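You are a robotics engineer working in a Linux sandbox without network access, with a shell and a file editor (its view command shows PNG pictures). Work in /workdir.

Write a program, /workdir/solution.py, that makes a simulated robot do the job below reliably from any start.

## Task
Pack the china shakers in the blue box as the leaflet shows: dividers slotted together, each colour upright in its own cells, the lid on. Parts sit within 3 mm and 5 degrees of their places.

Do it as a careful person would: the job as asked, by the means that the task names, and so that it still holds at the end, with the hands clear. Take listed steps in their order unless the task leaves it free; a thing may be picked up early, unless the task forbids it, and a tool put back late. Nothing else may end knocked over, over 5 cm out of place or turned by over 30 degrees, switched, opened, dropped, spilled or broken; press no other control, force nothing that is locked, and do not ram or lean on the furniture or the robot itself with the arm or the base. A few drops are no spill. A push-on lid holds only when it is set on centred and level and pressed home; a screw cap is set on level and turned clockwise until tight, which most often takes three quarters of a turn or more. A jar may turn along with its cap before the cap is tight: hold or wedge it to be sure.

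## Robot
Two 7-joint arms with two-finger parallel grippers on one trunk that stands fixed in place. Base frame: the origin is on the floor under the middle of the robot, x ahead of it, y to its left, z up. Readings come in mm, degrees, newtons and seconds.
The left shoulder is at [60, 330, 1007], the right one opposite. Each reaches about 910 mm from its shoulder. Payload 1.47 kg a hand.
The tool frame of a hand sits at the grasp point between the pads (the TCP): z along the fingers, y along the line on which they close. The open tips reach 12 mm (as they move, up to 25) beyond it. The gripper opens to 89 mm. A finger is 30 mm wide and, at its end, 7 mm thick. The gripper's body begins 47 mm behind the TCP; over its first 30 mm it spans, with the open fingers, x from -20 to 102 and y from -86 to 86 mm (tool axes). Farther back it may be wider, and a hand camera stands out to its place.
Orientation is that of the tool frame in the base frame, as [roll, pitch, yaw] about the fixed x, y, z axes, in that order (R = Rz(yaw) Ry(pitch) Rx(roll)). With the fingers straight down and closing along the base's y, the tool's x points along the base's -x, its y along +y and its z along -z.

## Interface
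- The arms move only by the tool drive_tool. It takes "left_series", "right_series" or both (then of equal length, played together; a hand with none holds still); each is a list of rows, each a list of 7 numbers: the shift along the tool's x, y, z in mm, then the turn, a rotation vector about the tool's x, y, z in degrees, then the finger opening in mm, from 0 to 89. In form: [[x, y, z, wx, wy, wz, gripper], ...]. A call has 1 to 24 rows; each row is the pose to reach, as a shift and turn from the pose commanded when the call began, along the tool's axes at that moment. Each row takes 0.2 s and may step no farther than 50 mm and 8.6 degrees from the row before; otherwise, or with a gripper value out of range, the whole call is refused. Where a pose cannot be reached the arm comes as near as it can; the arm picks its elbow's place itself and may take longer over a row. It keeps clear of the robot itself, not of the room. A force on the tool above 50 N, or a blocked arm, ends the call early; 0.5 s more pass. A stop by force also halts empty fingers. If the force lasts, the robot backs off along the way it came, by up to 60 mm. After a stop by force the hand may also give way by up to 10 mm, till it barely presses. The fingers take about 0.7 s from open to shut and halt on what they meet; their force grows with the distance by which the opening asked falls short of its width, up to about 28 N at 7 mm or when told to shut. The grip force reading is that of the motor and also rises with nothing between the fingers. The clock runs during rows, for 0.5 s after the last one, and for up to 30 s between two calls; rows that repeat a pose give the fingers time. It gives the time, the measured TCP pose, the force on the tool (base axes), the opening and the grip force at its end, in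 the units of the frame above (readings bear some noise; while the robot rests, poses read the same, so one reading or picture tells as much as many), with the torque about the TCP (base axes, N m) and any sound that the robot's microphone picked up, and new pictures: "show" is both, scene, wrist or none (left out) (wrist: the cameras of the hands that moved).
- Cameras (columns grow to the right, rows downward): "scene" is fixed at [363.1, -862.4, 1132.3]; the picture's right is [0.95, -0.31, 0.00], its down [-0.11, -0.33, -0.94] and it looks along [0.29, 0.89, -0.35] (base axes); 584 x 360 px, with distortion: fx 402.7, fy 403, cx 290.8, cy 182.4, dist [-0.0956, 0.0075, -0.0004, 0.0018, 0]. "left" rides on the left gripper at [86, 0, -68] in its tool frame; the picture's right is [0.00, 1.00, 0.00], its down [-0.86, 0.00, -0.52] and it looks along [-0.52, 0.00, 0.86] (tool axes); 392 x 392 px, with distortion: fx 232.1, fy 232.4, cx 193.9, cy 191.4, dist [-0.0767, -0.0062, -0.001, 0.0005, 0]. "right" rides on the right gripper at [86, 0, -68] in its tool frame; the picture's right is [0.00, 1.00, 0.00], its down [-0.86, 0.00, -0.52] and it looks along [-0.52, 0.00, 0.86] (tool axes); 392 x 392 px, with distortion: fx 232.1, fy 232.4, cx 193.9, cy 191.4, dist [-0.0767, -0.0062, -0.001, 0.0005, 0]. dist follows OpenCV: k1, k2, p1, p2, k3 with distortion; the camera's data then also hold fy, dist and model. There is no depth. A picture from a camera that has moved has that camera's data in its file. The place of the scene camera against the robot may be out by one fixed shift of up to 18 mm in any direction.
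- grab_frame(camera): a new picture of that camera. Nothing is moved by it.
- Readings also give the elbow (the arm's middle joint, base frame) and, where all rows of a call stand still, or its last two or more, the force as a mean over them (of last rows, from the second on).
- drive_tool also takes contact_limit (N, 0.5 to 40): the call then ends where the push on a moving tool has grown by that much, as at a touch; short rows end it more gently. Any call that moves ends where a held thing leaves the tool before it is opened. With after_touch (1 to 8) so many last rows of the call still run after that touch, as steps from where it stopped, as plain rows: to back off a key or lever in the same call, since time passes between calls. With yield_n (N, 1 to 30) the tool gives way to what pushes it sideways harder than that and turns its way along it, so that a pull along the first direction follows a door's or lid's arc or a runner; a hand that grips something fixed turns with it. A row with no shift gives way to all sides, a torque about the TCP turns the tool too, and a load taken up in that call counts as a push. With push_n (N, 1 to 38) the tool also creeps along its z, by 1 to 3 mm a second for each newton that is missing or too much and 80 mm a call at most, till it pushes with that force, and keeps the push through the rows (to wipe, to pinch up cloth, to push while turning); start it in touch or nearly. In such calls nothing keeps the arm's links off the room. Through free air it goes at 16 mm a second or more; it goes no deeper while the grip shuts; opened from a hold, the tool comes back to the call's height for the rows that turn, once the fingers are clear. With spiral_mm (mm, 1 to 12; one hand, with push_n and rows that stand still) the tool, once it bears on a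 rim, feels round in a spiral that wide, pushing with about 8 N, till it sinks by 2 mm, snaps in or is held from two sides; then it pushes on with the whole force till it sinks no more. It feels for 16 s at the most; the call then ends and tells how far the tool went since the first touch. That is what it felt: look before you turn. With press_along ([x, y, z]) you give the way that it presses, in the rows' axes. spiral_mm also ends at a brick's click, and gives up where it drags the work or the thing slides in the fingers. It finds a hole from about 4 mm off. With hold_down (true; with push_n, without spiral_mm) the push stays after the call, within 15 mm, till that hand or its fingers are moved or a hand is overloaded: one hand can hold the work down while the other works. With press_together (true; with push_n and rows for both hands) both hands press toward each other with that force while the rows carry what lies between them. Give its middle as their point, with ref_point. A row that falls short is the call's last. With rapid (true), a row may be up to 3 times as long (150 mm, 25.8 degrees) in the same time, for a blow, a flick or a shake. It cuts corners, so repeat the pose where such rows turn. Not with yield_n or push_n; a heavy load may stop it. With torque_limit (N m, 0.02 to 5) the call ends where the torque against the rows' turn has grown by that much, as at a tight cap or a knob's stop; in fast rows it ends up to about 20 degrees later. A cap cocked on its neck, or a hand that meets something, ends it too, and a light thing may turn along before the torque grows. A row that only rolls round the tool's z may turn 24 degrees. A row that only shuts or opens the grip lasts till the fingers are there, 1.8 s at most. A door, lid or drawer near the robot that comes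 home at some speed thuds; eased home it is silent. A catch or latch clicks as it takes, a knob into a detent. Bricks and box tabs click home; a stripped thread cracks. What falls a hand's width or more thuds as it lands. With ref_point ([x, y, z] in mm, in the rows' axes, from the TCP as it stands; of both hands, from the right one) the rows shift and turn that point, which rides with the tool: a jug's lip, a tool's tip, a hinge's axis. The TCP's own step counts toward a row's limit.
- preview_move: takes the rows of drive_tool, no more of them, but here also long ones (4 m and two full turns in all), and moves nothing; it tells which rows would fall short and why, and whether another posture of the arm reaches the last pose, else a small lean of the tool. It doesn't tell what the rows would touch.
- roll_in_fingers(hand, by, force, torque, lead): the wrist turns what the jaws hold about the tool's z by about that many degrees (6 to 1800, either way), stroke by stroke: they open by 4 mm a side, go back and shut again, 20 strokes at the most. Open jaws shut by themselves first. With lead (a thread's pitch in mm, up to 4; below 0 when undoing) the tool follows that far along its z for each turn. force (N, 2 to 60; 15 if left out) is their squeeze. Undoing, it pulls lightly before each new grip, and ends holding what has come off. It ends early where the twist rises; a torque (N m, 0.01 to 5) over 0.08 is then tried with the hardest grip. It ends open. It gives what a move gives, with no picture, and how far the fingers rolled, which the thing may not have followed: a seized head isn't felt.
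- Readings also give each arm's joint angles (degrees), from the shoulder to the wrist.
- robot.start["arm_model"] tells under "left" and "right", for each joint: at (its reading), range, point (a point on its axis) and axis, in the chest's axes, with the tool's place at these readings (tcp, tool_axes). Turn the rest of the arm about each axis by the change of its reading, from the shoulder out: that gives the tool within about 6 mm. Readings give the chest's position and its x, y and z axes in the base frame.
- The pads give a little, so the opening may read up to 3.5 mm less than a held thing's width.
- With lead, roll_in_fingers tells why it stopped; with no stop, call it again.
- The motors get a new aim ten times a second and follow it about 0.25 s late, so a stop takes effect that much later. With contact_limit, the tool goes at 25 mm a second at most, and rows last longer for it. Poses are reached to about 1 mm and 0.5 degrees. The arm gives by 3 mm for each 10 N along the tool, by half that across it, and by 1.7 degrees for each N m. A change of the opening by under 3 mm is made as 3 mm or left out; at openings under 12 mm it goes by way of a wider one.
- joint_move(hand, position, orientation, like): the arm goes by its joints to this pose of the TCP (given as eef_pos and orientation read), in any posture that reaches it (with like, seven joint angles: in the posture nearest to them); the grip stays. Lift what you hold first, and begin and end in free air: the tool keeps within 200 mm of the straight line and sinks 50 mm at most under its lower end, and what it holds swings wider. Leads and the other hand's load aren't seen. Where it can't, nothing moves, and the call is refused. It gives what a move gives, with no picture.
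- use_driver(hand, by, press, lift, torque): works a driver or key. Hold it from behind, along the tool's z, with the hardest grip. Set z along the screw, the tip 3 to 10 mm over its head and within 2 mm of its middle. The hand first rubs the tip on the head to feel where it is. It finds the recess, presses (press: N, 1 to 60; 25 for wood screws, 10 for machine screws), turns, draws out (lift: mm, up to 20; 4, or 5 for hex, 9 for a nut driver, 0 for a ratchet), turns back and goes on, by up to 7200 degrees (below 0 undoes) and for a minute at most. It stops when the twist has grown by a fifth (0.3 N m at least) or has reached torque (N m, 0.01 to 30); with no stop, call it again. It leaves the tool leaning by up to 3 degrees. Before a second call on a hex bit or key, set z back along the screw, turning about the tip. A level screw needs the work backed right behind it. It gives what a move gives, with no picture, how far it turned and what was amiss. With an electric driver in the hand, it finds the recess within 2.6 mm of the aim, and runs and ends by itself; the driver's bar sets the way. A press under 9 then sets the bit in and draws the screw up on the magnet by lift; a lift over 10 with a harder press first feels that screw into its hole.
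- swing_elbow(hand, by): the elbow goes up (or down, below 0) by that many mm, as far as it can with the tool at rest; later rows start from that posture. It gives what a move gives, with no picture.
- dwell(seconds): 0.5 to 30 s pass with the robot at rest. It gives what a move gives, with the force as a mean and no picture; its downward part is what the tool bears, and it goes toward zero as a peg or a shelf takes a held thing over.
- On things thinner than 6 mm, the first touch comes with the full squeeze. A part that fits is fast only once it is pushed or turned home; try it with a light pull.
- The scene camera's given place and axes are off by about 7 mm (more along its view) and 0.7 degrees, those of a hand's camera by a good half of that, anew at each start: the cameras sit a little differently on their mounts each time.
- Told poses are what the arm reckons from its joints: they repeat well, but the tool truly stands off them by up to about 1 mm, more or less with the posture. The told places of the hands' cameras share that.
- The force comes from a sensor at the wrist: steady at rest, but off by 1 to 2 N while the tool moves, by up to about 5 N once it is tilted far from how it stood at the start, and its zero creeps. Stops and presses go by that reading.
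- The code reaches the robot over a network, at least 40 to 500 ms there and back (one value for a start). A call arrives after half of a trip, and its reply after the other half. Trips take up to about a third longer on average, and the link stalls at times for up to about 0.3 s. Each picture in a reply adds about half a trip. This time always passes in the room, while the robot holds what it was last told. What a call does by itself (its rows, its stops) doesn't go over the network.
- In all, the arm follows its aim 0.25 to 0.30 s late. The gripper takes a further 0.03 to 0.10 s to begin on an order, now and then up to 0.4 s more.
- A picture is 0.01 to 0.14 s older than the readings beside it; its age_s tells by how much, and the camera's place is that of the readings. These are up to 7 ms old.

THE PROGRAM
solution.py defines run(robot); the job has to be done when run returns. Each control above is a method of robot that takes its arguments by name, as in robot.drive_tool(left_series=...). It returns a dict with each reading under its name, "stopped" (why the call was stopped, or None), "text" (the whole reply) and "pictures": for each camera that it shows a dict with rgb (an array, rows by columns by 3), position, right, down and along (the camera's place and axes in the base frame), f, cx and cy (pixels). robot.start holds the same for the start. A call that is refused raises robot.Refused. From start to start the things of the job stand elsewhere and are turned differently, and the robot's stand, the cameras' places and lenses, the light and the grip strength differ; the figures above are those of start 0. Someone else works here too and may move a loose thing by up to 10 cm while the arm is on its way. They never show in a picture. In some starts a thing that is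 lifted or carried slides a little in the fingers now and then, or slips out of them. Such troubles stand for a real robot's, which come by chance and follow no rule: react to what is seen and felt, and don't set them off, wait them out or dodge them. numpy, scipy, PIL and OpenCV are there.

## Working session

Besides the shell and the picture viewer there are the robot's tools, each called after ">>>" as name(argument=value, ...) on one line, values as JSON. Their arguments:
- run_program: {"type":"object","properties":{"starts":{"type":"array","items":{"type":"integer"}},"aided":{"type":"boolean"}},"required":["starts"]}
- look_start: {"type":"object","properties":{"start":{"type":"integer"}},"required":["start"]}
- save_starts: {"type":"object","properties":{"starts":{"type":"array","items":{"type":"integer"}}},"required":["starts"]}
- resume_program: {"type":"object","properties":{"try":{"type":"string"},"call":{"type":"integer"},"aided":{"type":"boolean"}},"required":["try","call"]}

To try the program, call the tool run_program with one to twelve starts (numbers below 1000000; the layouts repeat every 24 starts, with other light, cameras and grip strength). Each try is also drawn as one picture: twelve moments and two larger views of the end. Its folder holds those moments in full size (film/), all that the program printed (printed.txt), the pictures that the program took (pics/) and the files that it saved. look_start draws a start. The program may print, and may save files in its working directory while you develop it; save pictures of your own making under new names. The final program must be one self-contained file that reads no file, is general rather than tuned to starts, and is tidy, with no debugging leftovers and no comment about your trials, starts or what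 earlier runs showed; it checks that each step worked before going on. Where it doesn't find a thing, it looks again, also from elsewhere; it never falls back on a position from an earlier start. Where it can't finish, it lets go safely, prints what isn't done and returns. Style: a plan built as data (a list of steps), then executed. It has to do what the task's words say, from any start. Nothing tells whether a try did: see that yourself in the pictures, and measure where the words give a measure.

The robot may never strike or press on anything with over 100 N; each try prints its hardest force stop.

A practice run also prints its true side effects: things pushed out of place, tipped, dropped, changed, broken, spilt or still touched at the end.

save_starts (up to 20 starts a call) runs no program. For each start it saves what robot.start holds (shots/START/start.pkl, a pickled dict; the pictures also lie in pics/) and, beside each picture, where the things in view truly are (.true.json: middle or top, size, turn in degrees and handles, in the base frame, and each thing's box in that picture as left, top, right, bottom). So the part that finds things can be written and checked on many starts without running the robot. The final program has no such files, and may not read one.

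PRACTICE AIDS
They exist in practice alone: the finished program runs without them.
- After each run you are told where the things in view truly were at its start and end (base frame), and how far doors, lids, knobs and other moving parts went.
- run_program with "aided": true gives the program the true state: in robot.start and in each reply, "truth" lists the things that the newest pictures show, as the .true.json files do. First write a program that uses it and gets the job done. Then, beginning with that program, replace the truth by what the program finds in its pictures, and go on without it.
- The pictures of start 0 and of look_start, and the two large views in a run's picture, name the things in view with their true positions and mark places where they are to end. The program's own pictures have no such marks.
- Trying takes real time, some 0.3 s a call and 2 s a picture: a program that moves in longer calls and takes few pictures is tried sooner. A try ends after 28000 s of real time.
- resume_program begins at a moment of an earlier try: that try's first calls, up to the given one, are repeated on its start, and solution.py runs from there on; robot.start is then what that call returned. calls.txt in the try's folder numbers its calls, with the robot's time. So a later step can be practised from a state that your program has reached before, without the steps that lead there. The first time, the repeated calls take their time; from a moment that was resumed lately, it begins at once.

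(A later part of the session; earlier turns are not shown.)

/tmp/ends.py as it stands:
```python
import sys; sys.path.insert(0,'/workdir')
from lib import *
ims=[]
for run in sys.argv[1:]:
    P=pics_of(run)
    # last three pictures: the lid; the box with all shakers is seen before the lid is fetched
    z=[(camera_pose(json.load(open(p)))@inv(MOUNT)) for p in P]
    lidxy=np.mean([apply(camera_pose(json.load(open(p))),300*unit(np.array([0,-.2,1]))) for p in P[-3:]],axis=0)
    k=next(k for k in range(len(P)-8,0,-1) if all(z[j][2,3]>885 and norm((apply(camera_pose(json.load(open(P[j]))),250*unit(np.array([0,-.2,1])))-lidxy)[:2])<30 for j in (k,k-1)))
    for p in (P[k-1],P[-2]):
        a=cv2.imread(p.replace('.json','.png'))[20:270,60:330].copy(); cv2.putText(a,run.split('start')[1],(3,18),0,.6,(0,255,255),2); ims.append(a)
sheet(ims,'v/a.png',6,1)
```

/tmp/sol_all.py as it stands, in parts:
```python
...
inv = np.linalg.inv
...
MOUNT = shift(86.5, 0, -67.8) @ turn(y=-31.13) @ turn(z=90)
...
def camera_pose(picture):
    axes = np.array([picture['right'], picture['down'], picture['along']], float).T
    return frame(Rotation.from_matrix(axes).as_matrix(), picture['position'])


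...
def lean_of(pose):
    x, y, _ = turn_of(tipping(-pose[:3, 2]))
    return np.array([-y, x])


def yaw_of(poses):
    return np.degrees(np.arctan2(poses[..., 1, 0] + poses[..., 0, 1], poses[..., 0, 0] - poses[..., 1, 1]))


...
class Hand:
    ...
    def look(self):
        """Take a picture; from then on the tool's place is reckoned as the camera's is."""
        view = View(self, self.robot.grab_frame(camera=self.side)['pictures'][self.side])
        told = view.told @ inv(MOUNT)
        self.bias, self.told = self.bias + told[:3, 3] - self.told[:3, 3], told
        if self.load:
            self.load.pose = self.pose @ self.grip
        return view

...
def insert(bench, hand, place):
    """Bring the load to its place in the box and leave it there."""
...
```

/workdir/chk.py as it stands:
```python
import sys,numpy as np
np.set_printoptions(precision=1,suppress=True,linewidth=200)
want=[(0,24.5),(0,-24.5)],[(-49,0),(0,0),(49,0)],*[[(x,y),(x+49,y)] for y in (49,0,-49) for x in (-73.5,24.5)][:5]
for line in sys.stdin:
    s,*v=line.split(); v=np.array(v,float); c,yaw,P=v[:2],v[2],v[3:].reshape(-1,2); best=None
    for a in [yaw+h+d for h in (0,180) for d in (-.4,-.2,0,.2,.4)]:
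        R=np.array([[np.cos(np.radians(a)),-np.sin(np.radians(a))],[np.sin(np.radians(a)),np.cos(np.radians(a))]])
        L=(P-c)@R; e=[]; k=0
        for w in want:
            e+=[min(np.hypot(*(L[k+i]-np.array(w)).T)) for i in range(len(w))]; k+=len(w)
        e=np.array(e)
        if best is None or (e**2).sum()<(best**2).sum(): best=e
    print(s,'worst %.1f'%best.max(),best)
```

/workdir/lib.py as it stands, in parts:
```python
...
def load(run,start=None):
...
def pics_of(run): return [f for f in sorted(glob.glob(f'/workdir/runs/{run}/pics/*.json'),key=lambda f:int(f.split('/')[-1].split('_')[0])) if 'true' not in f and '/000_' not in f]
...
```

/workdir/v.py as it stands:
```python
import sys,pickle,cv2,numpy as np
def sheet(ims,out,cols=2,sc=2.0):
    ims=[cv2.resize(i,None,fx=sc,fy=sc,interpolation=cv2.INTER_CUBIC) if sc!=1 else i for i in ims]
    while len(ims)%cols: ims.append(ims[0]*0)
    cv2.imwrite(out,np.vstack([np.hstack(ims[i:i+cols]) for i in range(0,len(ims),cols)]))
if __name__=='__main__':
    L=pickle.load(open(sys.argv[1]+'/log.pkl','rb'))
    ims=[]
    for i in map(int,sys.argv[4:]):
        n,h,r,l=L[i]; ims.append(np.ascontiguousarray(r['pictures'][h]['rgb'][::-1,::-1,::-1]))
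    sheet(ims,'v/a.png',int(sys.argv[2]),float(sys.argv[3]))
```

>>> run_program(starts=[161,162,163,164,165,166,167,168,171,174,180,182], aided=false)

```text
start 161: the program ran to its end; ended at 1297 s after 531 calls; force stops 0; side effects: none; picture: runs/037_start161/film.png
truly, at the start (base frame, mm): blue shaker box middle [610.0, 67.0, 763.0], turned -86.0 degrees; long divider middle [752.0, -235.0, 768.0], turned -92.0 degrees; long divider middle [785.0, -236.0, 768.0], turned -92.0 degrees; short divider middle [559.0, 359.0, 768.0], turned -81.0 degrees; short divider middle [588.0, 364.0, 768.0], turned -81.0 degrees; short divider middle [618.0, 368.0, 768.0], turned -81.0 degrees; red china shaker middle [627.0, -329.0, 779.0], turned -92.0 degrees; red china shaker middle [571.0, -129.0, 779.0], turned -92.0 degrees; yellow china shaker middle [694.0, -266.0, 779.0], turned -92.0 degrees; yellow china shaker middle [632.0, -197.0, 779.0], turned -92.0 degrees; blue china shaker middle [566.0, -261.0, 779.0], turned -92.0 degrees; blue china shaker middle [699.0, -134.0, 779.0], turned -92.0 degrees; green china shaker middle [645.0, -61.0, 769.0], turned -34.0 degrees; green china shaker middle [691.0, -331.0, 779.0], turned -92.0 degrees; white china shaker middle [568.0, -195.0, 779.0], turned -92.0 degrees; white china shaker middle [630.0, -263.0, 779.0], turned -92.0 degrees
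truly, at the end (base frame, mm): blue shaker box middle [613.0, 67.0, 763.0], turned -86.0 degrees; long divider middle [638.0, 68.0, 764.0], turned -86.0 degrees; long divider middle [588.0, 65.0, 764.0], turned -86.0 degrees; short divider middle [610.0, 116.0, 764.0], turned 4.0 degrees; short divider middle [613.0, 67.0, 764.0], turned 4.0 degrees; short divider middle [616.0, 18.0, 764.0], turned 4.0 degrees; red china shaker middle [656.0, 142.0, 775.0], turned -63.0 degrees; red china shaker middle [660.0, 95.0, 775.0], turned -104.0 degrees; yellow china shaker middle [662.0, 45.0, 775.0], turned -91.0 degrees; yellow china shaker middle [667.0, -5.0, 775.0], turned -43.0 degrees; blue china shaker middle [612.0, 90.0, 775.0], turned -43.0 degrees; blue china shaker middle [609.0, 139.0, 775.0], turned -87.0 degrees; green china shaker middle [618.0, -7.0, 775.0], turned -54.0 degrees; green china shaker middle [615.0, 41.0, 775.0], turned -59.0 degrees; white china shaker middle [563.0, 88.0, 775.0], turned -58.0 degrees; white china shaker middle [560.0, 137.0, 775.0], turned -73.0 degrees
The box is packed and closed.

start 162: the program ran to its end; ended at 1157 s after 576 calls; force stops 0; side effects: none; picture: runs/037_start162/film.png
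truly, at the start (base frame, mm): blue shaker box middle [709.0, 77.0, 763.0], turned 91.0 degrees; long divider middle [765.0, -220.0, 768.0], turned -90.0 degrees; long divider middle [798.0, -220.0, 768.0], turned -90.0 degrees; short divider middle [553.0, 340.0, 768.0], turned -82.0 degrees; short divider middle [583.0, 345.0, 768.0], turned -82.0 degrees; short divider middle [613.0, 349.0, 768.0], turned -82.0 degrees; red china shaker middle [684.0, -324.0, 779.0], turned 96.0 degrees; red china shaker middle [566.0, -87.0, 779.0], turned -70.0 degrees; yellow china shaker middle [634.0, -183.0, 779.0], turned 96.0 degrees; yellow china shaker middle [695.0, -200.0, 779.0], turned 172.0 degrees; blue china shaker middle [580.0, -253.0, 779.0], turned -90.0 degrees; blue china shaker middle [743.0, -86.0, 779.0], turned 89.0 degrees; green china shaker middle [561.0, -328.0, 779.0], turned 119.0 degrees; green china shaker middle [869.0, -243.0, 771.0], turned -85.0 degrees; white china shaker middle [563.0, -174.0, 779.0], turned 31.0 degrees; white china shaker middle [644.0, -253.0, 779.0], turned -90.0 degrees
truly, at the end (base frame, mm): blue shaker box middle [650.0, 44.0, 763.0], turned 91.0 degrees; long divider middle [675.0, 44.0, 764.0], turned -89.0 degrees; long divider middle [625.0, 43.0, 764.0], turned -89.0 degrees; short divider middle [648.0, 93.0, 764.0], turned 1.0 degrees; short divider middle [649.0, 44.0, 764.0], turned 1.0 degrees; short divider middle [651.0, -6.0, 764.0], turned 1.0 degrees; red china shaker middle [699.0, 68.0, 775.0], turned 143.0 degrees; red china shaker middle [696.0, 119.0, 775.0], turned -25.0 degrees; yellow china shaker middle [699.0, -28.0, 775.0], turned 158.0 degrees; yellow china shaker middle [698.0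, 19.0, 775.0], turned -172.0 degrees; blue china shaker middle [650.0, 68.0, 775.0], turned -29.0 degrees; blue china shaker middle [647.0, 118.0, 775.0], turned 94.0 degrees; green china shaker middle [652.0, -30.0, 775.0], turned -150.0 degrees; green china shaker middle [651.0, 19.0, 775.0], turned 7.0 degrees; white china shaker middle [600.0, 67.0, 775.0], turned 108.0 degrees; white china shaker middle [598.0, 117.0, 775.0], turned -88.0 degrees
The box is packed and closed.

start 163: the program ran to its end; ended at 1511 s after 626 calls; force stops 0; side effects: none; picture: runs/037_start163/film.png
truly, at the start (base frame, mm): blue shaker box middle [667.0, 93.0, 763.0], turned -90.0 degrees; long divider middle [765.0, -220.0, 768.0], turned -90.0 degrees; long divider middle [798.0, -220.0, 768.0], turned -90.0 degrees; short divider middle [569.0, 393.0, 768.0], turned -88.0 degrees; short divider middle [599.0, 394.0, 768.0], turned -88.0 degrees; short divider middle [629.0, 395.0, 768.0], turned -88.0 degrees; red china shaker middle [644.0, -319.0, 779.0], turned -90.0 degrees; red china shaker middle [580.0, -121.0, 779.0], turned -90.0 degrees; yellow china shaker middle [862.0, -278.0, 771.0], turned 167.0 degrees; yellow china shaker middle [644.0, -187.0, 779.0], turned -90.0 degrees; blue china shaker middle [533.0, -282.0, 775.0], turned -140.0 degrees; blue china shaker middle [760.0, -66.0, 775.0], turned -150.0 degrees; green china shaker middle [644.0, -121.0, 779.0], turned -90.0 degrees; green china shaker middle [708.0, -319.0, 779.0], turned -90.0 degrees; white china shaker middle [580.0, -187.0, 779.0], turned -90.0 degrees; white china shaker middle [701.0, -258.0, 779.0], turned 76.0 degrees
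truly, at the end (base frame, mm): blue shaker box middle [637.0, 62.0, 763.0], turned -90.0 degrees; long divider middle [662.0, 62.0, 764.0], turned -90.0 degrees; long divider middle [612.0, 62.0, 764.0], turned 90.0 degrees; short divider middle [637.0, 111.0, 764.0], turned -180.0 degrees; short divider middle [637.0, 62.0, 764.0], turned -180.0 degrees; short divider middle [638.0, 13.0, 764.0], turned -180.0 degrees; red china shaker middle [685.0, 135.0, 775.0], turned -61.0 degrees; red china shaker middle [685.0, 86.0, 775.0], turned -60.0 degrees; yellow china shaker middle [686.0, -13.0, 775.0], turned -118.0 degrees; yellow china shaker middle [685.0, 37.0, 775.0], turned -90.0 degrees; blue china shaker middle [637.0, 136.0, 775.0], turned -126.0 degrees; blue china shaker middle [637.0, 86.0, 775.0], turned -143.0 degrees; green china shaker middle [637.0, -12.0, 775.0], turned -15.0 degrees; green china shaker middle [638.0, 38.0, 775.0], turned -90.0 degrees; white china shaker middle [588.0, 85.0, 775.0], turned -60.0 degrees; white china shaker middle [587.0, 136.0, 775.0], turned 91.0 degrees
Setback: the blue is not where it should be.
The box is packed and closed.

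start 164: the program ran to its end; ended at 1626 s after 754 calls; force stops 0; side effects: none; picture: runs/037_start164/film.png
truly, at the start (base frame, mm): blue shaker box middle [674.0, 96.0, 763.0], turned 108.0 degrees; long divider middle [765.0, -220.0, 768.0], turned -90.0 degrees; long divider middle [798.0, -220.0, 768.0], turned -90.0 degrees; short divider middle [560.0, 390.0, 768.0], turned -90.0 degrees; short divider middle [590.0, 390.0, 768.0], turned -90.0 degrees; short divider middle [620.0, 390.0, 768.0], turned -90.0 degrees; red china shaker middle [644.0, -319.0, 779.0], turned -90.0 degrees; red china shaker middle [509.0, -43.0, 759.0], turned -136.0 degrees; yellow china shaker middle [708.0, -253.0, 779.0], turned -90.0 degrees; yellow china shaker middle [644.0, -187.0, 779.0], turned -90.0 degrees; blue china shaker middle [557.0, -254.0, 779.0], turned 13.0 degrees; blue china shaker middle [790.0, -405.0, 755.0], turned 5.0 degrees; green china shaker middle [691.0, -38.0, 765.0], turned 76.0 degrees; green china shaker middle [708.0, -319.0, 779.0], turned -90.0 degrees; white china shaker middle [580.0, -187.0, 779.0], turned -90.0 degrees; white china shaker middle [644.0, -253.0, 779.0], turned -90.0 degrees
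truly, at the end (base frame, mm): blue shaker box middle [630.0, 64.0, 763.0], turned 108.0 degrees; long divider middle [654.0, 72.0, 764.0], turned -72.0 degrees; long divider middle [606.0, 57.0, 764.0], turned -72.0 degrees; short divider middle [615.0, 111.0, 764.0], turned -162.0 degrees; short divider middle [630.0, 64.0, 764.0], turned -162.0 degrees; short divider middle [645.0, 17.0, 764.0], turned -162.0 degrees; red china shaker middle [655.0, 150.0, 775.0], turned -63.0 degrees; red china shaker middle [669.0, 104.0, 775.0], turned 9.0 degrees; yellow china shaker middle [684.0, 56.0, 775.0], turned -87.0 degrees; yellow china shaker middle [698.0, 9.0, 775.0], turned -87.0 degrees; blue china shaker middle [608.0, 135.0, 775.0], turned 30.0 degrees; blue china shaker middle [623.0, 88.0, 775.0], turned 102.0 degrees; green china shaker middle [652.0, -6.0, 775.0], turned 159.0 degrees; green china shaker middle [638.0, 41.0, 775.0], turned -57.0 degrees; white china shaker middle [575.0, 73.0, 775.0], turned -85.0 degrees; white china shaker middle [562.0, 120.0, 775.0], turned -57.0 degrees
Setback: the left hand did not arrive (stopped in row 10 (left hand): the held thing left the tool; the commanded pose is now the measured one).
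The box is packed and closed.

start 165: the program ran to its end; ended at 1386 s after 637 calls; force stops 0; side effects: none; picture: runs/037_start165/film.png
truly, at the start (base frame, mm): blue shaker box middle [671.0, 68.0, 763.0], turned -143.0 degrees; long divider middle [765.0, -220.0, 768.0], turned -90.0 degrees; long divider middle [798.0, -220.0, 768.0], turned -90.0 degrees; short divider middle [560.0, 390.0, 768.0], turned -90.0 degrees; short divider middle [590.0, 390.0, 768.0], turned -90.0 degrees; short divider middle [620.0, 390.0, 768.0], turned -90.0 degrees; red china shaker middle [644.0, -319.0, 779.0], turned -90.0 degrees; red china shaker middle [580.0, -121.0, 779.0], turned -90.0 degrees; yellow china shaker middle [862.0, -166.0, 771.0], turned 109.0 degrees; yellow china shaker middle [706.0, -182.0, 779.0], turned -42.0 degrees; blue china shaker middle [580.0, -253.0, 779.0], turned -90.0 degrees; blue china shaker middle [708.0, -121.0, 779.0], turned -90.0 degrees; green china shaker middle [644.0, -121.0, 779.0], turned -90.0 degrees; green china shaker middle [708.0, -319.0, 779.0], turned -90.0 degrees; white china shaker middle [554.0, -176.0, 779.0], turned 167.0 degrees; white china shaker middle [644.0, -253.0, 779.0], turned -90.0 degrees
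truly, at the end (base frame, mm): blue shaker box middle [641.0, 50.0, 763.0], turned -143.0 degrees; long divider middle [657.0, 30.0, 764.0], turned -143.0 degrees; long divider middle [627.0, 70.0, 764.0], turned -143.0 degrees; short divider middle [682.0, 80.0, 764.0], turned 127.0 degrees; short divider middle [642.0, 50.0, 764.0], turned 127.0 degrees; short divider middle [603.0, 20.0, 764.0], turned 127.0 degrees; red china shaker middle [729.0, 55.0, 775.0], turned -68.0 degrees; red china shaker middle [689.0, 25.0, 775.0], turned -83.0 degrees; yellow china shaker middle [611.0, -34.0, 775.0], turned 116.0 degrees; yellow china shaker middle [651.0, -4.0, 775.0], turned -95.0 degrees; blue china shaker middle [662.0, 64.0, 775.0], turned -54.0 degrees; blue china shaker middle [700.0, 93.0, 775.0], turned -83.0 degrees; green china shaker middle [582.0, 6.0, 775.0], turned -68.0 degrees; green china shaker middle [622.0, 34.0, 775.0], turned -98.0 degrees; white china shaker middle [672.0, 133.0, 775.0], turned -173.0 degrees; white china shaker middle [632.0, 105.0, 775.0], turned -52.0 degrees
Setback: the blue is not where it should be.
The box is packed and closed.

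start 166: the program ran to its end; ended at 1896 s after 633 calls; force stops 0; side effects: none; picture: runs/037_start166/film.png
truly, at the start (base frame, mm): blue shaker box middle [646.0, 136.0, 763.0], turned 16.0 degrees; long divider middle [765.0, -220.0, 768.0], turned -90.0 degrees; long divider middle [798.0, -220.0, 768.0], turned -90.0 degrees; short divider middle [566.0, 405.0, 768.0], turned -90.0 degrees; short divider middle [596.0, 405.0, 768.0], turned -90.0 degrees; short divider middle [626.0, 405.0, 768.0], turned -90.0 degrees; red china shaker middle [847.0, -301.0, 771.0], turned 105.0 degrees; red china shaker middle [534.0, -344.0, 775.0], turned 113.0 degrees; yellow china shaker middle [871.0, -240.0, 771.0], turned -8.0 degrees; yellow china shaker middle [694.0, -181.0, 779.0], turned 143.0 degrees; blue china shaker middle [580.0, -253.0, 779.0], turned -90.0 degrees; blue china shaker middle [703.0, -66.0, 775.0], turned -76.0 degrees; green china shaker middle [644.0, -121.0, 779.0], turned -90.0 degrees; green china shaker middle [708.0, -319.0, 779.0], turned -90.0 degrees; white china shaker middle [580.0, -187.0, 779.0], turned -90.0 degrees; white china shaker middle [720.0, -248.0, 779.0], turned 105.0 degrees
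truly, at the end (base frame, mm): blue shaker box middle [615.0, 89.0, 763.0], turned 16.0 degrees; long divider middle [622.0, 65.0, 764.0], turned -164.0 degrees; long divider middle [608.0, 113.0, 764.0], turned -164.0 degrees; short divider middle [662.0, 102.0, 764.0], turned 106.0 degrees; short divider middle [614.0, 89.0, 764.0], turned 106.0 degrees; short divider middle [598.0, 363.0, 763.0], turned -110.0 degrees; red china shaker middle [847.0, -301.0, 771.0], turned 105.0 degrees; red china shaker middle [618.0, -60.0, 771.0], turned 144.0 degrees; yellow china shaker middle [871.0, -240.0, 771.0], turned -8.0 degrees; yellow china shaker middle [693.0, -181.0, 779.0], turned 143.0 degrees; blue china shaker middle [579.0, -253.0, 779.0], turned -90.0 degrees; blue china shaker middle [780.0, 240.0, 771.0], turned -46.0 degrees; green china shaker middle [643.0, -121.0, 779.0], turned -90.0 degrees; green china shaker middle [707.0, -319.0, 779.0], turned -90.0 degrees; white china shaker middle [579.0, -187.0, 779.0], turned -90.0 degrees; white china shaker middle [720.0, -248.0, 779.0], turned 104.0 degrees
Setback: the left hand did not arrive (stopped in row 7 (left hand): the held thing left the tool; the commanded pose is now the measured one).
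Setback: no short divider is to be seen.
Setback: no short divider is to be seen.
Setback: no short divider is to be seen.
Setback: no short divider is to be seen.
Setback: no short divider is to be seen.
Setback: no short divider is to be seen.
Not done: short divider, red, red, yellow, yellow, blue, blue, green, green, white, white, black, black, lid

start 167: the program ran to its end; ended at 1447 s after 700 calls; force stops 0; side effects: none; picture: runs/037_start167/film.png
truly, at the start (base frame, mm): blue shaker box middle [636.0, 102.0, 763.0], turned -50.0 degrees; long divider middle [757.0, -226.0, 768.0], turned -94.0 degrees; long divider middle [790.0, -228.0, 768.0], turned -94.0 degrees; short divider middle [550.0, 410.0, 768.0], turned -94.0 degrees; short divider middle [580.0, 408.0, 768.0], turned -94.0 degrees; short divider middle [610.0, 406.0, 768.0], turned -94.0 degrees; red china shaker middle [629.0, -259.0, 779.0], turned -110.0 degrees; red china shaker middle [574.0, -81.0, 779.0], turned -17.0 degrees; yellow china shaker middle [698.0, -254.0, 779.0], turned -94.0 degrees; yellow china shaker middle [649.0, -192.0, 779.0], turned -118.0 degrees; blue china shaker middle [543.0, -245.0, 779.0], turned -138.0 degrees; blue china shaker middle [790.0, -76.0, 775.0], turned -174.0 degrees; green china shaker middle [711.0, -116.0, 779.0], turned -17.0 degrees; green china shaker middle [693.0, -320.0, 779.0], turned -94.0 degrees; white china shaker middle [580.0, -150.0, 779.0], turned -92.0 degrees; white china shaker middle [857.0, -272.0, 771.0], turned -101.0 degrees
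truly, at the end (base frame, mm): blue shaker box middle [605.0, 69.0, 763.0], turned -61.0 degrees; long divider middle [627.0, 80.0, 764.0], turned -61.0 degrees; long divider middle [583.0, 57.0, 764.0], turned 119.0 degrees; short divider middle [582.0, 112.0, 764.0], turned -151.0 degrees; short divider middle [606.0, 69.0, 764.0], turned -151.0 degrees; short divider middle [629.0, 25.0, 764.0], turned -151.0 degrees; red china shaker middle [636.0, 115.0, 775.0], turned -82.0 degrees; red china shaker middle [613.0, 157.0, 775.0], turned -33.0 degrees; yellow china shaker middle [659.0, 72.0, 775.0], turned -81.0 degrees; yellow china shaker middle [684.0, 28.0, 775.0], turned -104.0 degrees; blue china shaker middle [570.0, 133.0, 775.0], turned -123.0 degrees; blue china shaker middle [594.0, 91.0, 775.0], turned -156.0 degrees; green china shaker middle [642.0, 5.0, 775.0], turned -3.0 degrees; green china shaker middle [618.0, 49.0, 775.0], turned -66.0 degrees; white china shaker middle [551.0, 66.0, 775.0], turned 12.0 degrees; white china shaker middle [528.0, 110.0, 775.0], turned -42.0 degrees
Setback: the short divider is wedged in the box.
The box is packed and closed.

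start 168: the program ran to its end; ended at 1552 s after 696 calls; force stops 0; side effects: none; picture: runs/037_start168/film.png
truly, at the start (base frame, mm): blue shaker box middle [685.0, 63.0, 763.0], turned 86.0 degrees; long divider middle [770.0, -221.0, 768.0], turned -91.0 degrees; long divider middle [803.0, -222.0, 768.0], turned -91.0 degrees; short divider middle [554.0, 385.0, 768.0], turned -82.0 degrees; short divider middle [584.0, 389.0, 768.0], turned -82.0 degrees; short divider middle [614.0, 393.0, 768.0], turned -82.0 degrees; red china shaker middle [647.0, -318.0, 779.0], turned -91.0 degrees; red china shaker middle [499.0, -78.0, 759.0], turned 84.0 degrees; yellow china shaker middle [712.0, -253.0, 779.0], turned -91.0 degrees; yellow china shaker middle [868.0, -199.0, 771.0], turned -88.0 degrees; blue china shaker middle [584.0, -250.0, 779.0], turned -91.0 degrees; blue china shaker middle [715.0, -121.0, 779.0], turned -91.0 degrees; green china shaker middle [652.0, -150.0, 779.0], turned 161.0 degrees; green china shaker middle [726.0, -344.0, 779.0], turned -169.0 degrees; white china shaker middle [574.0, -180.0, 779.0], turned 158.0 degrees; white china shaker middle [648.0, -252.0, 779.0], turned -91.0 degrees
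truly, at the end (base frame, mm): blue shaker box middle [659.0, 46.0, 763.0], turned 86.0 degrees; long divider middle [685.0, 45.0, 764.0], turned -94.0 degrees; long divider middle [635.0, 49.0, 764.0], turned -94.0 degrees; short divider middle [663.0, 96.0, 764.0], turned -4.0 degrees; short divider middle [659.0, 47.0, 764.0], turned -4.0 degrees; short divider middle [656.0, -2.0, 764.0], turned -4.0 degrees; red china shaker middle [711.0, 66.0, 775.0], turned -95.0 degrees; red china shaker middle [712.0, 116.0, 775.0], turned 89.0 degrees; yellow china shaker middle [706.0, 18.0, 775.0], turned -79.0 degrees; yellow china shaker middle [704.0, -31.0, 775.0], turned -32.0 degrees; blue china shaker middle [661.0, 70.0, 775.0], turned -61.0 degrees; blue china shaker middle [665.0, 120.0, 775.0], turned -65.0 degrees; green china shaker middle [654.0, -27.0, 775.0], turned -125.0 degrees; green china shaker middle [658.0, 23.0, 775.0], turned -145.0 degrees; white china shaker middle [612.0, 74.0, 775.0], turned 95.0 degrees; white china shaker middle [615.0, 123.0, 775.0], turned -89.0 degrees
Setback: the left hand did not arrive (stopped in row 8 (left hand): the held thing left the tool; the commanded pose is now the measured one).
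The box is packed and closed.

start 171: the program ran to its end; ended at 1681 s after 764 calls; force stops 0; side effects: none; picture: runs/037_start171/film.png
truly, at the start (base frame, mm): blue shaker box middle [647.0, 79.0, 763.0], turned 92.0 degrees; long divider middle [743.0, -229.0, 768.0], turned -94.0 degrees; long divider middle [776.0, -231.0, 768.0], turned -94.0 degrees; short divider middle [560.0, 390.0, 768.0], turned -90.0 degrees; short divider middle [590.0, 390.0, 768.0], turned -90.0 degrees; short divider middle [620.0, 390.0, 768.0], turned -90.0 degrees; red china shaker middle [875.0, -305.0, 771.0], turned 172.0 degrees; red china shaker middle [546.0, -109.0, 779.0], turned 109.0 degrees; yellow china shaker middle [684.0, -258.0, 779.0], turned -94.0 degrees; yellow china shaker middle [625.0, -187.0, 779.0], turned -94.0 degrees; blue china shaker middle [538.0, -237.0, 779.0], turned -104.0 degrees; blue china shaker middle [717.0, -73.0, 775.0], turned -65.0 degrees; green china shaker middle [612.0, -98.0, 779.0], turned -9.0 degrees; green china shaker middle [679.0, -323.0, 779.0], turned -94.0 degrees; white china shaker middle [561.0, -182.0, 779.0], turned -94.0 degrees; white china shaker middle [596.0, -295.0, 779.0], turned -133.0 degrees
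truly, at the end (base frame, mm): blue shaker box middle [649.0, 79.0, 763.0], turned 92.0 degrees; long divider middle [675.0, 80.0, 764.0], turned -88.0 degrees; long divider middle [625.0, 78.0, 764.0], turned -88.0 degrees; short divider middle [648.0, 128.0, 764.0], turned -178.0 degrees; short divider middle [650.0, 79.0, 764.0], turned -178.0 degrees; short divider middle [651.0, 29.0, 764.0], turned -178.0 degrees; red china shaker middle [697.0, 105.0, 775.0], turned -111.0 degrees; red china shaker middle [696.0, 153.0, 775.0], turned 156.0 degrees; yellow china shaker middle [699.0, 54.0, 775.0], turned -48.0 degrees; yellow china shaker middle [700.0, 5.0, 775.0], turned -63.0 degrees; blue china shaker middle [649.0, 103.0, 775.0], turned -42.0 degrees; blue china shaker middle [646.0, 152.0, 775.0], turned -29.0 degrees; green china shaker middle [652.0, 6.0, 775.0], turned 52.0 degrees; green china shaker middle [651.0, 53.0, 775.0], turned -18.0 degrees; white china shaker middle [600.0, 102.0, 775.0], turned -18.0 degrees; white china shaker middle [599.0, 151.0, 775.0], turned -117.0 degrees
Setback: the right hand did not arrive (stopped in row 6 (right hand): the held thing left the tool; the commanded pose is now the measured one).
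Setback: the right hand did not arrive (stopped in row 7 (right hand): the held thing left the tool; the commanded pose is now the measured one).
The box is packed and closed.

start 174: the program ran to its end; ended at 1692 s after 742 calls; force stops 0; side effects: none; picture: runs/037_start174/film.png
truly, at the start (base frame, mm): blue shaker box middle [711.0, 89.0, 763.0], turned 81.0 degrees; long divider middle [765.0, -220.0, 768.0], turned -90.0 degrees; long divider middle [798.0, -220.0, 768.0], turned -90.0 degrees; short divider middle [567.0, 378.0, 768.0], turned -89.0 degrees; short divider middle [597.0, 378.0, 768.0], turned -89.0 degrees; short divider middle [627.0, 378.0, 768.0], turned -89.0 degrees; red china shaker middle [644.0, -319.0, 779.0], turned -90.0 degrees; red china shaker middle [580.0, -121.0, 779.0], turned -90.0 degrees; yellow china shaker middle [869.0, -259.0, 771.0], turned -111.0 degrees; yellow china shaker middle [638.0, -222.0, 779.0], turned 52.0 degrees; blue china shaker middle [534.0, -260.0, 775.0], turned 7.0 degrees; blue china shaker middle [708.0, -121.0, 779.0], turned -90.0 degrees; green china shaker middle [644.0, -121.0, 779.0], turned -90.0 degrees; green china shaker middle [708.0, -319.0, 779.0], turned -90.0 degrees; white china shaker middle [580.0, -187.0, 779.0], turned -90.0 degrees; white china shaker middle [728.0, -261.0, 779.0], turned -96.0 degrees
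truly, at the end (base frame, mm): blue shaker box middle [649.0, 41.0, 763.0], turned 81.0 degrees; long divider middle [674.0, 38.0, 764.0], turned -99.0 degrees; long divider middle [625.0, 45.0, 764.0], turned -99.0 degrees; short divider middle [657.0, 90.0, 764.0], turned 171.0 degrees; short divider middle [650.0, 41.0, 764.0], turned 171.0 degrees; short divider middle [641.0, -7.0, 764.0], turned 171.0 degrees; red china shaker middle [708.0, 107.0, 775.0], turned -37.0 degrees; red china shaker middle [702.0, 57.0, 775.0], turned -8.0 degrees; yellow china shaker middle [687.0, -40.0, 775.0], turned -46.0 degrees; yellow china shaker middle [694.0, 10.0, 775.0], turned 44.0 degrees; blue china shaker middle [653.0, 64.0, 775.0], turned -29.0 degrees; blue china shaker middle [662.0, 114.0, 775.0], turned -53.0 degrees; green china shaker middle [640.0, -30.0, 775.0], turned -112.0 degrees; green china shaker middle [647.0, 16.0, 775.0], turned -68.0 degrees; white china shaker middle [605.0, 73.0, 775.0], turned -69.0 degrees; white china shaker middle [613.0, 121.0, 775.0], turned -89.0 degrees
Setback: the left hand did not arrive (stopped in row 7 (left hand): the held thing left the tool; the commanded pose is now the measured one).
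Setback: the left hand did not arrive (stopped in row 8 (left hand): the held thing left the tool; the commanded pose is now the measured one).
The box is packed and closed.

start 180: the program ran to its end; ended at 1867 s after 770 calls; force stops 0; side effects: none; picture: runs/037_start180/film.png
truly, at the start (base frame, mm): blue shaker box middle [632.0, 154.0, 763.0], turned -77.0 degrees; long divider middle [765.0, -170.0, 768.0], turned -90.0 degrees; long divider middle [798.0, -170.0, 768.0], turned -90.0 degrees; short divider middle [554.0, 439.0, 768.0], turned -85.0 degrees; short divider middle [584.0, 442.0, 768.0], turned -85.0 degrees; short divider middle [614.0, 444.0, 768.0], turned -85.0 degrees; red china shaker middle [862.0, -148.0, 771.0], turned 94.0 degrees; red china shaker middle [569.0, -98.0, 779.0], turned -15.0 degrees; yellow china shaker middle [707.0, -227.0, 779.0], turned 4.0 degrees; yellow china shaker middle [644.0, -137.0, 779.0], turned -90.0 degrees; blue china shaker middle [530.0, -209.0, 775.0], turned -28.0 degrees; blue china shaker middle [642.0, 8.0, 755.0], turned -167.0 degrees; green china shaker middle [557.0, 38.0, 756.0], turned -169.0 degrees; green china shaker middle [869.0, -243.0, 771.0], turned 14.0 degrees; white china shaker middle [769.0, 21.0, 757.0], turned -158.0 degrees; white china shaker middle [644.0, -203.0, 779.0], turned -90.0 degrees
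truly, at the end (base frame, mm): blue shaker box middle [617.0, 91.0, 763.0], turned -90.0 degrees; long divider middle [641.0, 91.0, 764.0], turned -90.0 degrees; long divider middle [591.0, 91.0, 764.0], turned -90.0 degrees; short divider middle [616.0, 140.0, 764.0], turned -180.0 degrees; short divider middle [616.0, 91.0, 764.0], turned -179.0 degrees; short divider middle [616.0, 42.0, 764.0], turned 180.0 degrees; red china shaker middle [666.0, 166.0, 775.0], turned 139.0 degrees; red china shaker middle [665.0, 115.0, 775.0], turned 0.0 degrees; yellow china shaker middle [665.0, 66.0, 775.0], turned 4.0 degrees; yellow china shaker middle [666.0, 17.0, 775.0], turned -30.0 degrees; blue china shaker middle [617.0, 116.0, 775.0], turned 64.0 degrees; blue china shaker middle [617.0, 165.0, 775.0], turned -59.0 degrees; green china shaker middle [616.0, 67.0, 775.0], turned 124.0 degrees; green china shaker middle [617.0, 18.0, 775.0], turned 89.0 degrees; white china shaker middle [567.0, 164.0, 775.0], turned 117.0 degrees; white china shaker middle [568.0, 115.0, 775.0], turned -14.0 degrees
The box is packed and closed.

start 182: the program ran to its end; ended at 1766 s after 813 calls; force stops 0; side effects: none; picture: runs/037_start182/film.png
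truly, at the start (base frame, mm): blue shaker box middle [597.0, 114.0, 763.0], turned 105.0 degrees; long divider middle [765.0, -220.0, 768.0], turned -90.0 degrees; long divider middle [798.0, -220.0, 768.0], turned -90.0 degrees; short divider middle [547.0, 386.0, 768.0], turned -90.0 degrees; short divider middle [577.0, 387.0, 768.0], turned -90.0 degrees; short divider middle [607.0, 387.0, 768.0], turned -90.0 degrees; red china shaker middle [848.0, -162.0, 771.0], turned 62.0 degrees; red china shaker middle [562.0, -104.0, 779.0], turned -180.0 degrees; yellow china shaker middle [708.0, -253.0, 779.0], turned -90.0 degrees; yellow china shaker middle [652.0, -210.0, 779.0], turned -10.0 degrees; blue china shaker middle [580.0, -253.0, 779.0], turned -90.0 degrees; blue china shaker middle [730.0, -39.0, 755.0], turned -1.0 degrees; green china shaker middle [639.0, -17.0, 756.0], turned -9.0 degrees; green china shaker middle [851.0, -240.0, 771.0], turned 1.0 degrees; white china shaker middle [580.0, -187.0, 779.0], turned -90.0 degrees; white china shaker middle [719.0, -330.0, 779.0], turned -56.0 degrees
truly, at the end (base frame, mm): blue shaker box middle [598.0, 114.0, 763.0], turned 105.0 degrees; long divider middle [622.0, 121.0, 764.0], turned -75.0 degrees; long divider middle [574.0, 108.0, 764.0], turned -75.0 degrees; short divider middle [585.0, 162.0, 764.0], turned -165.0 degrees; short divider middle [598.0, 114.0, 764.0], turned -165.0 degrees; short divider middle [611.0, 67.0, 764.0], turned -165.0 degrees; red china shaker middle [628.0, 198.0, 775.0], turned 76.0 degrees; red china shaker middle [639.0, 149.0, 775.0], turned -150.0 degrees; yellow china shaker middle [663.0, 54.0, 775.0], turned -77.0 degrees; yellow china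 shaker middle [651.0, 102.0, 775.0], turned 5.0 degrees; blue china shaker middle [592.0, 137.0, 775.0], turned -62.0 degrees; blue china shaker middle [579.0, 186.0, 775.0], turned -132.0 degrees; green china shaker middle [604.0, 90.0, 775.0], turned -51.0 degrees; green china shaker middle [618.0, 44.0, 775.0], turned 106.0 degrees; white china shaker middle [545.0, 125.0, 775.0], turned -45.0 degrees; white china shaker middle [532.0, 172.0, 775.0], turned -12.0 degrees
Setback: the left hand did not arrive (stopped in row 9 (left hand): the held thing left the tool; the commanded pose is now the measured one).
Setback: the yellow is not where it should be.
Setback: the right hand did not arrive (stopped in row 9 (right hand): the held thing left the tool; the commanded pose is now the measured one).
The box is packed and closed.
```

```bash
cd /workdir; export OMP_NUM_THREADS=1 OPENBLAS_NUM_THREADS=1; python3 chk.py <<'E'
161 613 67 -86 638 68 588 65 610 116 613 67 616 18 656 142 660 95 662 45 667 -5 612 90 609 139 618 -7 615 41 563 88 560 137
162 650 44 91 675 44 625 43 648 93 649 44 651 -6 699 68 696 119 699 -28 698 19 650 68 647 118 652 -30 651 19 600 67 598 117
163 637 62 -90 662 62 612 62 637 111 637 62 638 13 685 135 685 86 686 -13 685 37 637 136 637 86 637 -12 638 38 588 85 587 136
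164 630 64 108 654 72 606 57 615 111 630 64 645 17 655 150 669 104 684 56 698 9 608 135 623 88 652 -6 638 41 575 73 562 120
165 641 50 -143 657 30 627 70 682 80 642 50 603 20 729 55 689 25 611 -34 651 -4 662 64 700 93 582 6 622 34 672 133 632 105
167 605 69 -61 627 80 583 57 582 112 606 69 629 25 636 115 613 157 659 72 684 28 570 133 594 91 642 5 618 49 551 66 528 110
168 659 46 86 685 45 635 49 663 96 659 47 656 -2 711 66 712 116 706 18 704 -31 661 70 665 120 654 -27 658 23 612 74 615 123
171 649 79 92 675 80 625 78 648 128 650 79 651 29 697 105 696 153 699 54 700 5 649 103 646 152 652 6 651 53 600 102 599 151
174 649 41 81 674 38 625 45 657 90 650 41 641 -7 708 107 702 57 687 -40 694 10 653 64 662 114 640 -30 647 16 605 73 613 121
180 617 91 -90 641 91 591 91 616 140 616 91 616 42 666 166 665 115 665 66 666 17 617 116 617 165 616 67 617 18 567 164 568 115
182 598 114 105 622 121 574 108 585 162 598 114 611 67 628 198 639 149 663 54 651 102 592 137 579 186 604 90 618 44 545 125 532 172
E
python3 /tmp/ends.py $(for s in 161 162 163 164 165 167 168 171 174 180 182; do echo 037_start$s; done); cp v/a.png v/ends.png
cat > /tmp/a3.py <<'E'
import sys; sys.path.insert(0,'/workdir')
from lib import *
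run='037_start166'
P=pics_of(run)
G=[c for c in (l.split() for l in open(f'runs/{run}/calls.txt')) if c[3]=='grab_frame']
T=[camera_pose(json.load(open(p)))@inv(MOUNT) for p in P]
k=max(i for i,t in enumerate(T) if t[2,3]<820)
ims=[]
for i in range(k-2,k+10):
    print(G[i][:2],P[i].split('/')[-1],T[i][:3,3].round(),round(float(yaw_of(T[i]))),lean_of(T[i]).round())
    a=cv2.imread(P[i].replace('.json','.png')); cv2.putText(a,G[i][0],(3,20),0,.7,(0,255,255),2); ims.append(a)
sheet(ims,'v/a.png',4,1)
E
python3 /tmp/a3.py
```

```text
161 worst 1.9 [0.8 0.7 0.1 0.  0.1 1.9 0.6 1.6 1.8 1.5 1.5 0.8 1.6 0.6 0.6]
162 worst 2.3 [0.8 0.6 0.8 1.  1.  1.8 1.2 1.8 2.3 0.8 1.3 0.6 0.6 0.5 1.4]
163 worst 1.7 [0.5 0.5 0.2 0.  0.8 1.  1.1 1.7 1.3 0.6 0.5 0.6 1.  1.3 1. ]
164 worst 1.9 [0.9 0.8 0.3 0.  0.3 1.2 1.9 0.5 1.  1.  0.8 0.2 0.7 1.  1.2]
165 worst 1.8 [1.4 0.7 1.8 1.  1.6 0.6 0.9 0.9 0.5 1.5 0.8 0.2 1.5 1.2 1.2]
167 worst 1.8 [1.  0.6 0.8 1.  1.2 0.8 0.8 1.  0.7 0.7 1.  1.4 1.8 1.  1.6]
168 worst 1.7 [1.7 1.4 1.3 1.  1.  1.7 1.  0.2 1.3 0.5 1.1 0.3 1.6 0.2 0.4]
171 worst 2.0 [1.5 0.6 0.4 1.  1.2 0.3 0.8 1.9 1.9 0.8 1.1 1.1 2.  0.7 1. ]
174 worst 2.8 [1.1 0.3 0.8 1.  0.7 1.1 1.1 1.2 0.8 1.2 1.8 2.8 1.9 0.7 1.2]
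180 worst 1.5 [0.5 1.5 0.8 1.  1.2 1.4 1.1 1.3 0.7 0.5 0.6 1.2 0.6 0.8 0.3]
182 worst 1.9 [0.9 0.3 0.9 0.  0.8 1.2 1.1 1.5 0.9 0.7 1.  0.3 1.9 0.7 0.8]
['280', '579.0'] 319_left.json [625. 406. 814.] 90 [0. 0.]
['282', '581.6'] 321_left.json [626. 406. 785.] 90 [-0. -0.]
['285', '584.4'] 324_left.json [626. 406. 799.] 90 [-0. -0.]
['291', '593.6'] 331_left.json [ 628.  450. 1029.] 12 [20.  4.]
['293', '597.9'] 333_left.json [ 594.  -57. 1028.] -36 [ 16. -12.]
['295', '600.3'] 335_left.json [ 628.  210. 1028.] -12 [19. -4.]
['298', '605.1'] 338_right.json [ 640. -330. 1029.] 0 [20. -0.]
['300', '607.9'] 340_right.json [ 705. -194. 1029.] 12 [5. 1.]
['302', '613.7'] 342_right.json [ 529.   10. 1030.] 136 [28. 21.]
['305', '622.6'] 346_left.json [ 720.  330. 1028.] 0 [5. 0.]
['307', '627.3'] 348_left.json [ 550.  435. 1027.] 112 [19.  4.]
['309', '631.9'] 350_left.json [ 560.  331. 1028.] 0 [35. -0.]
```

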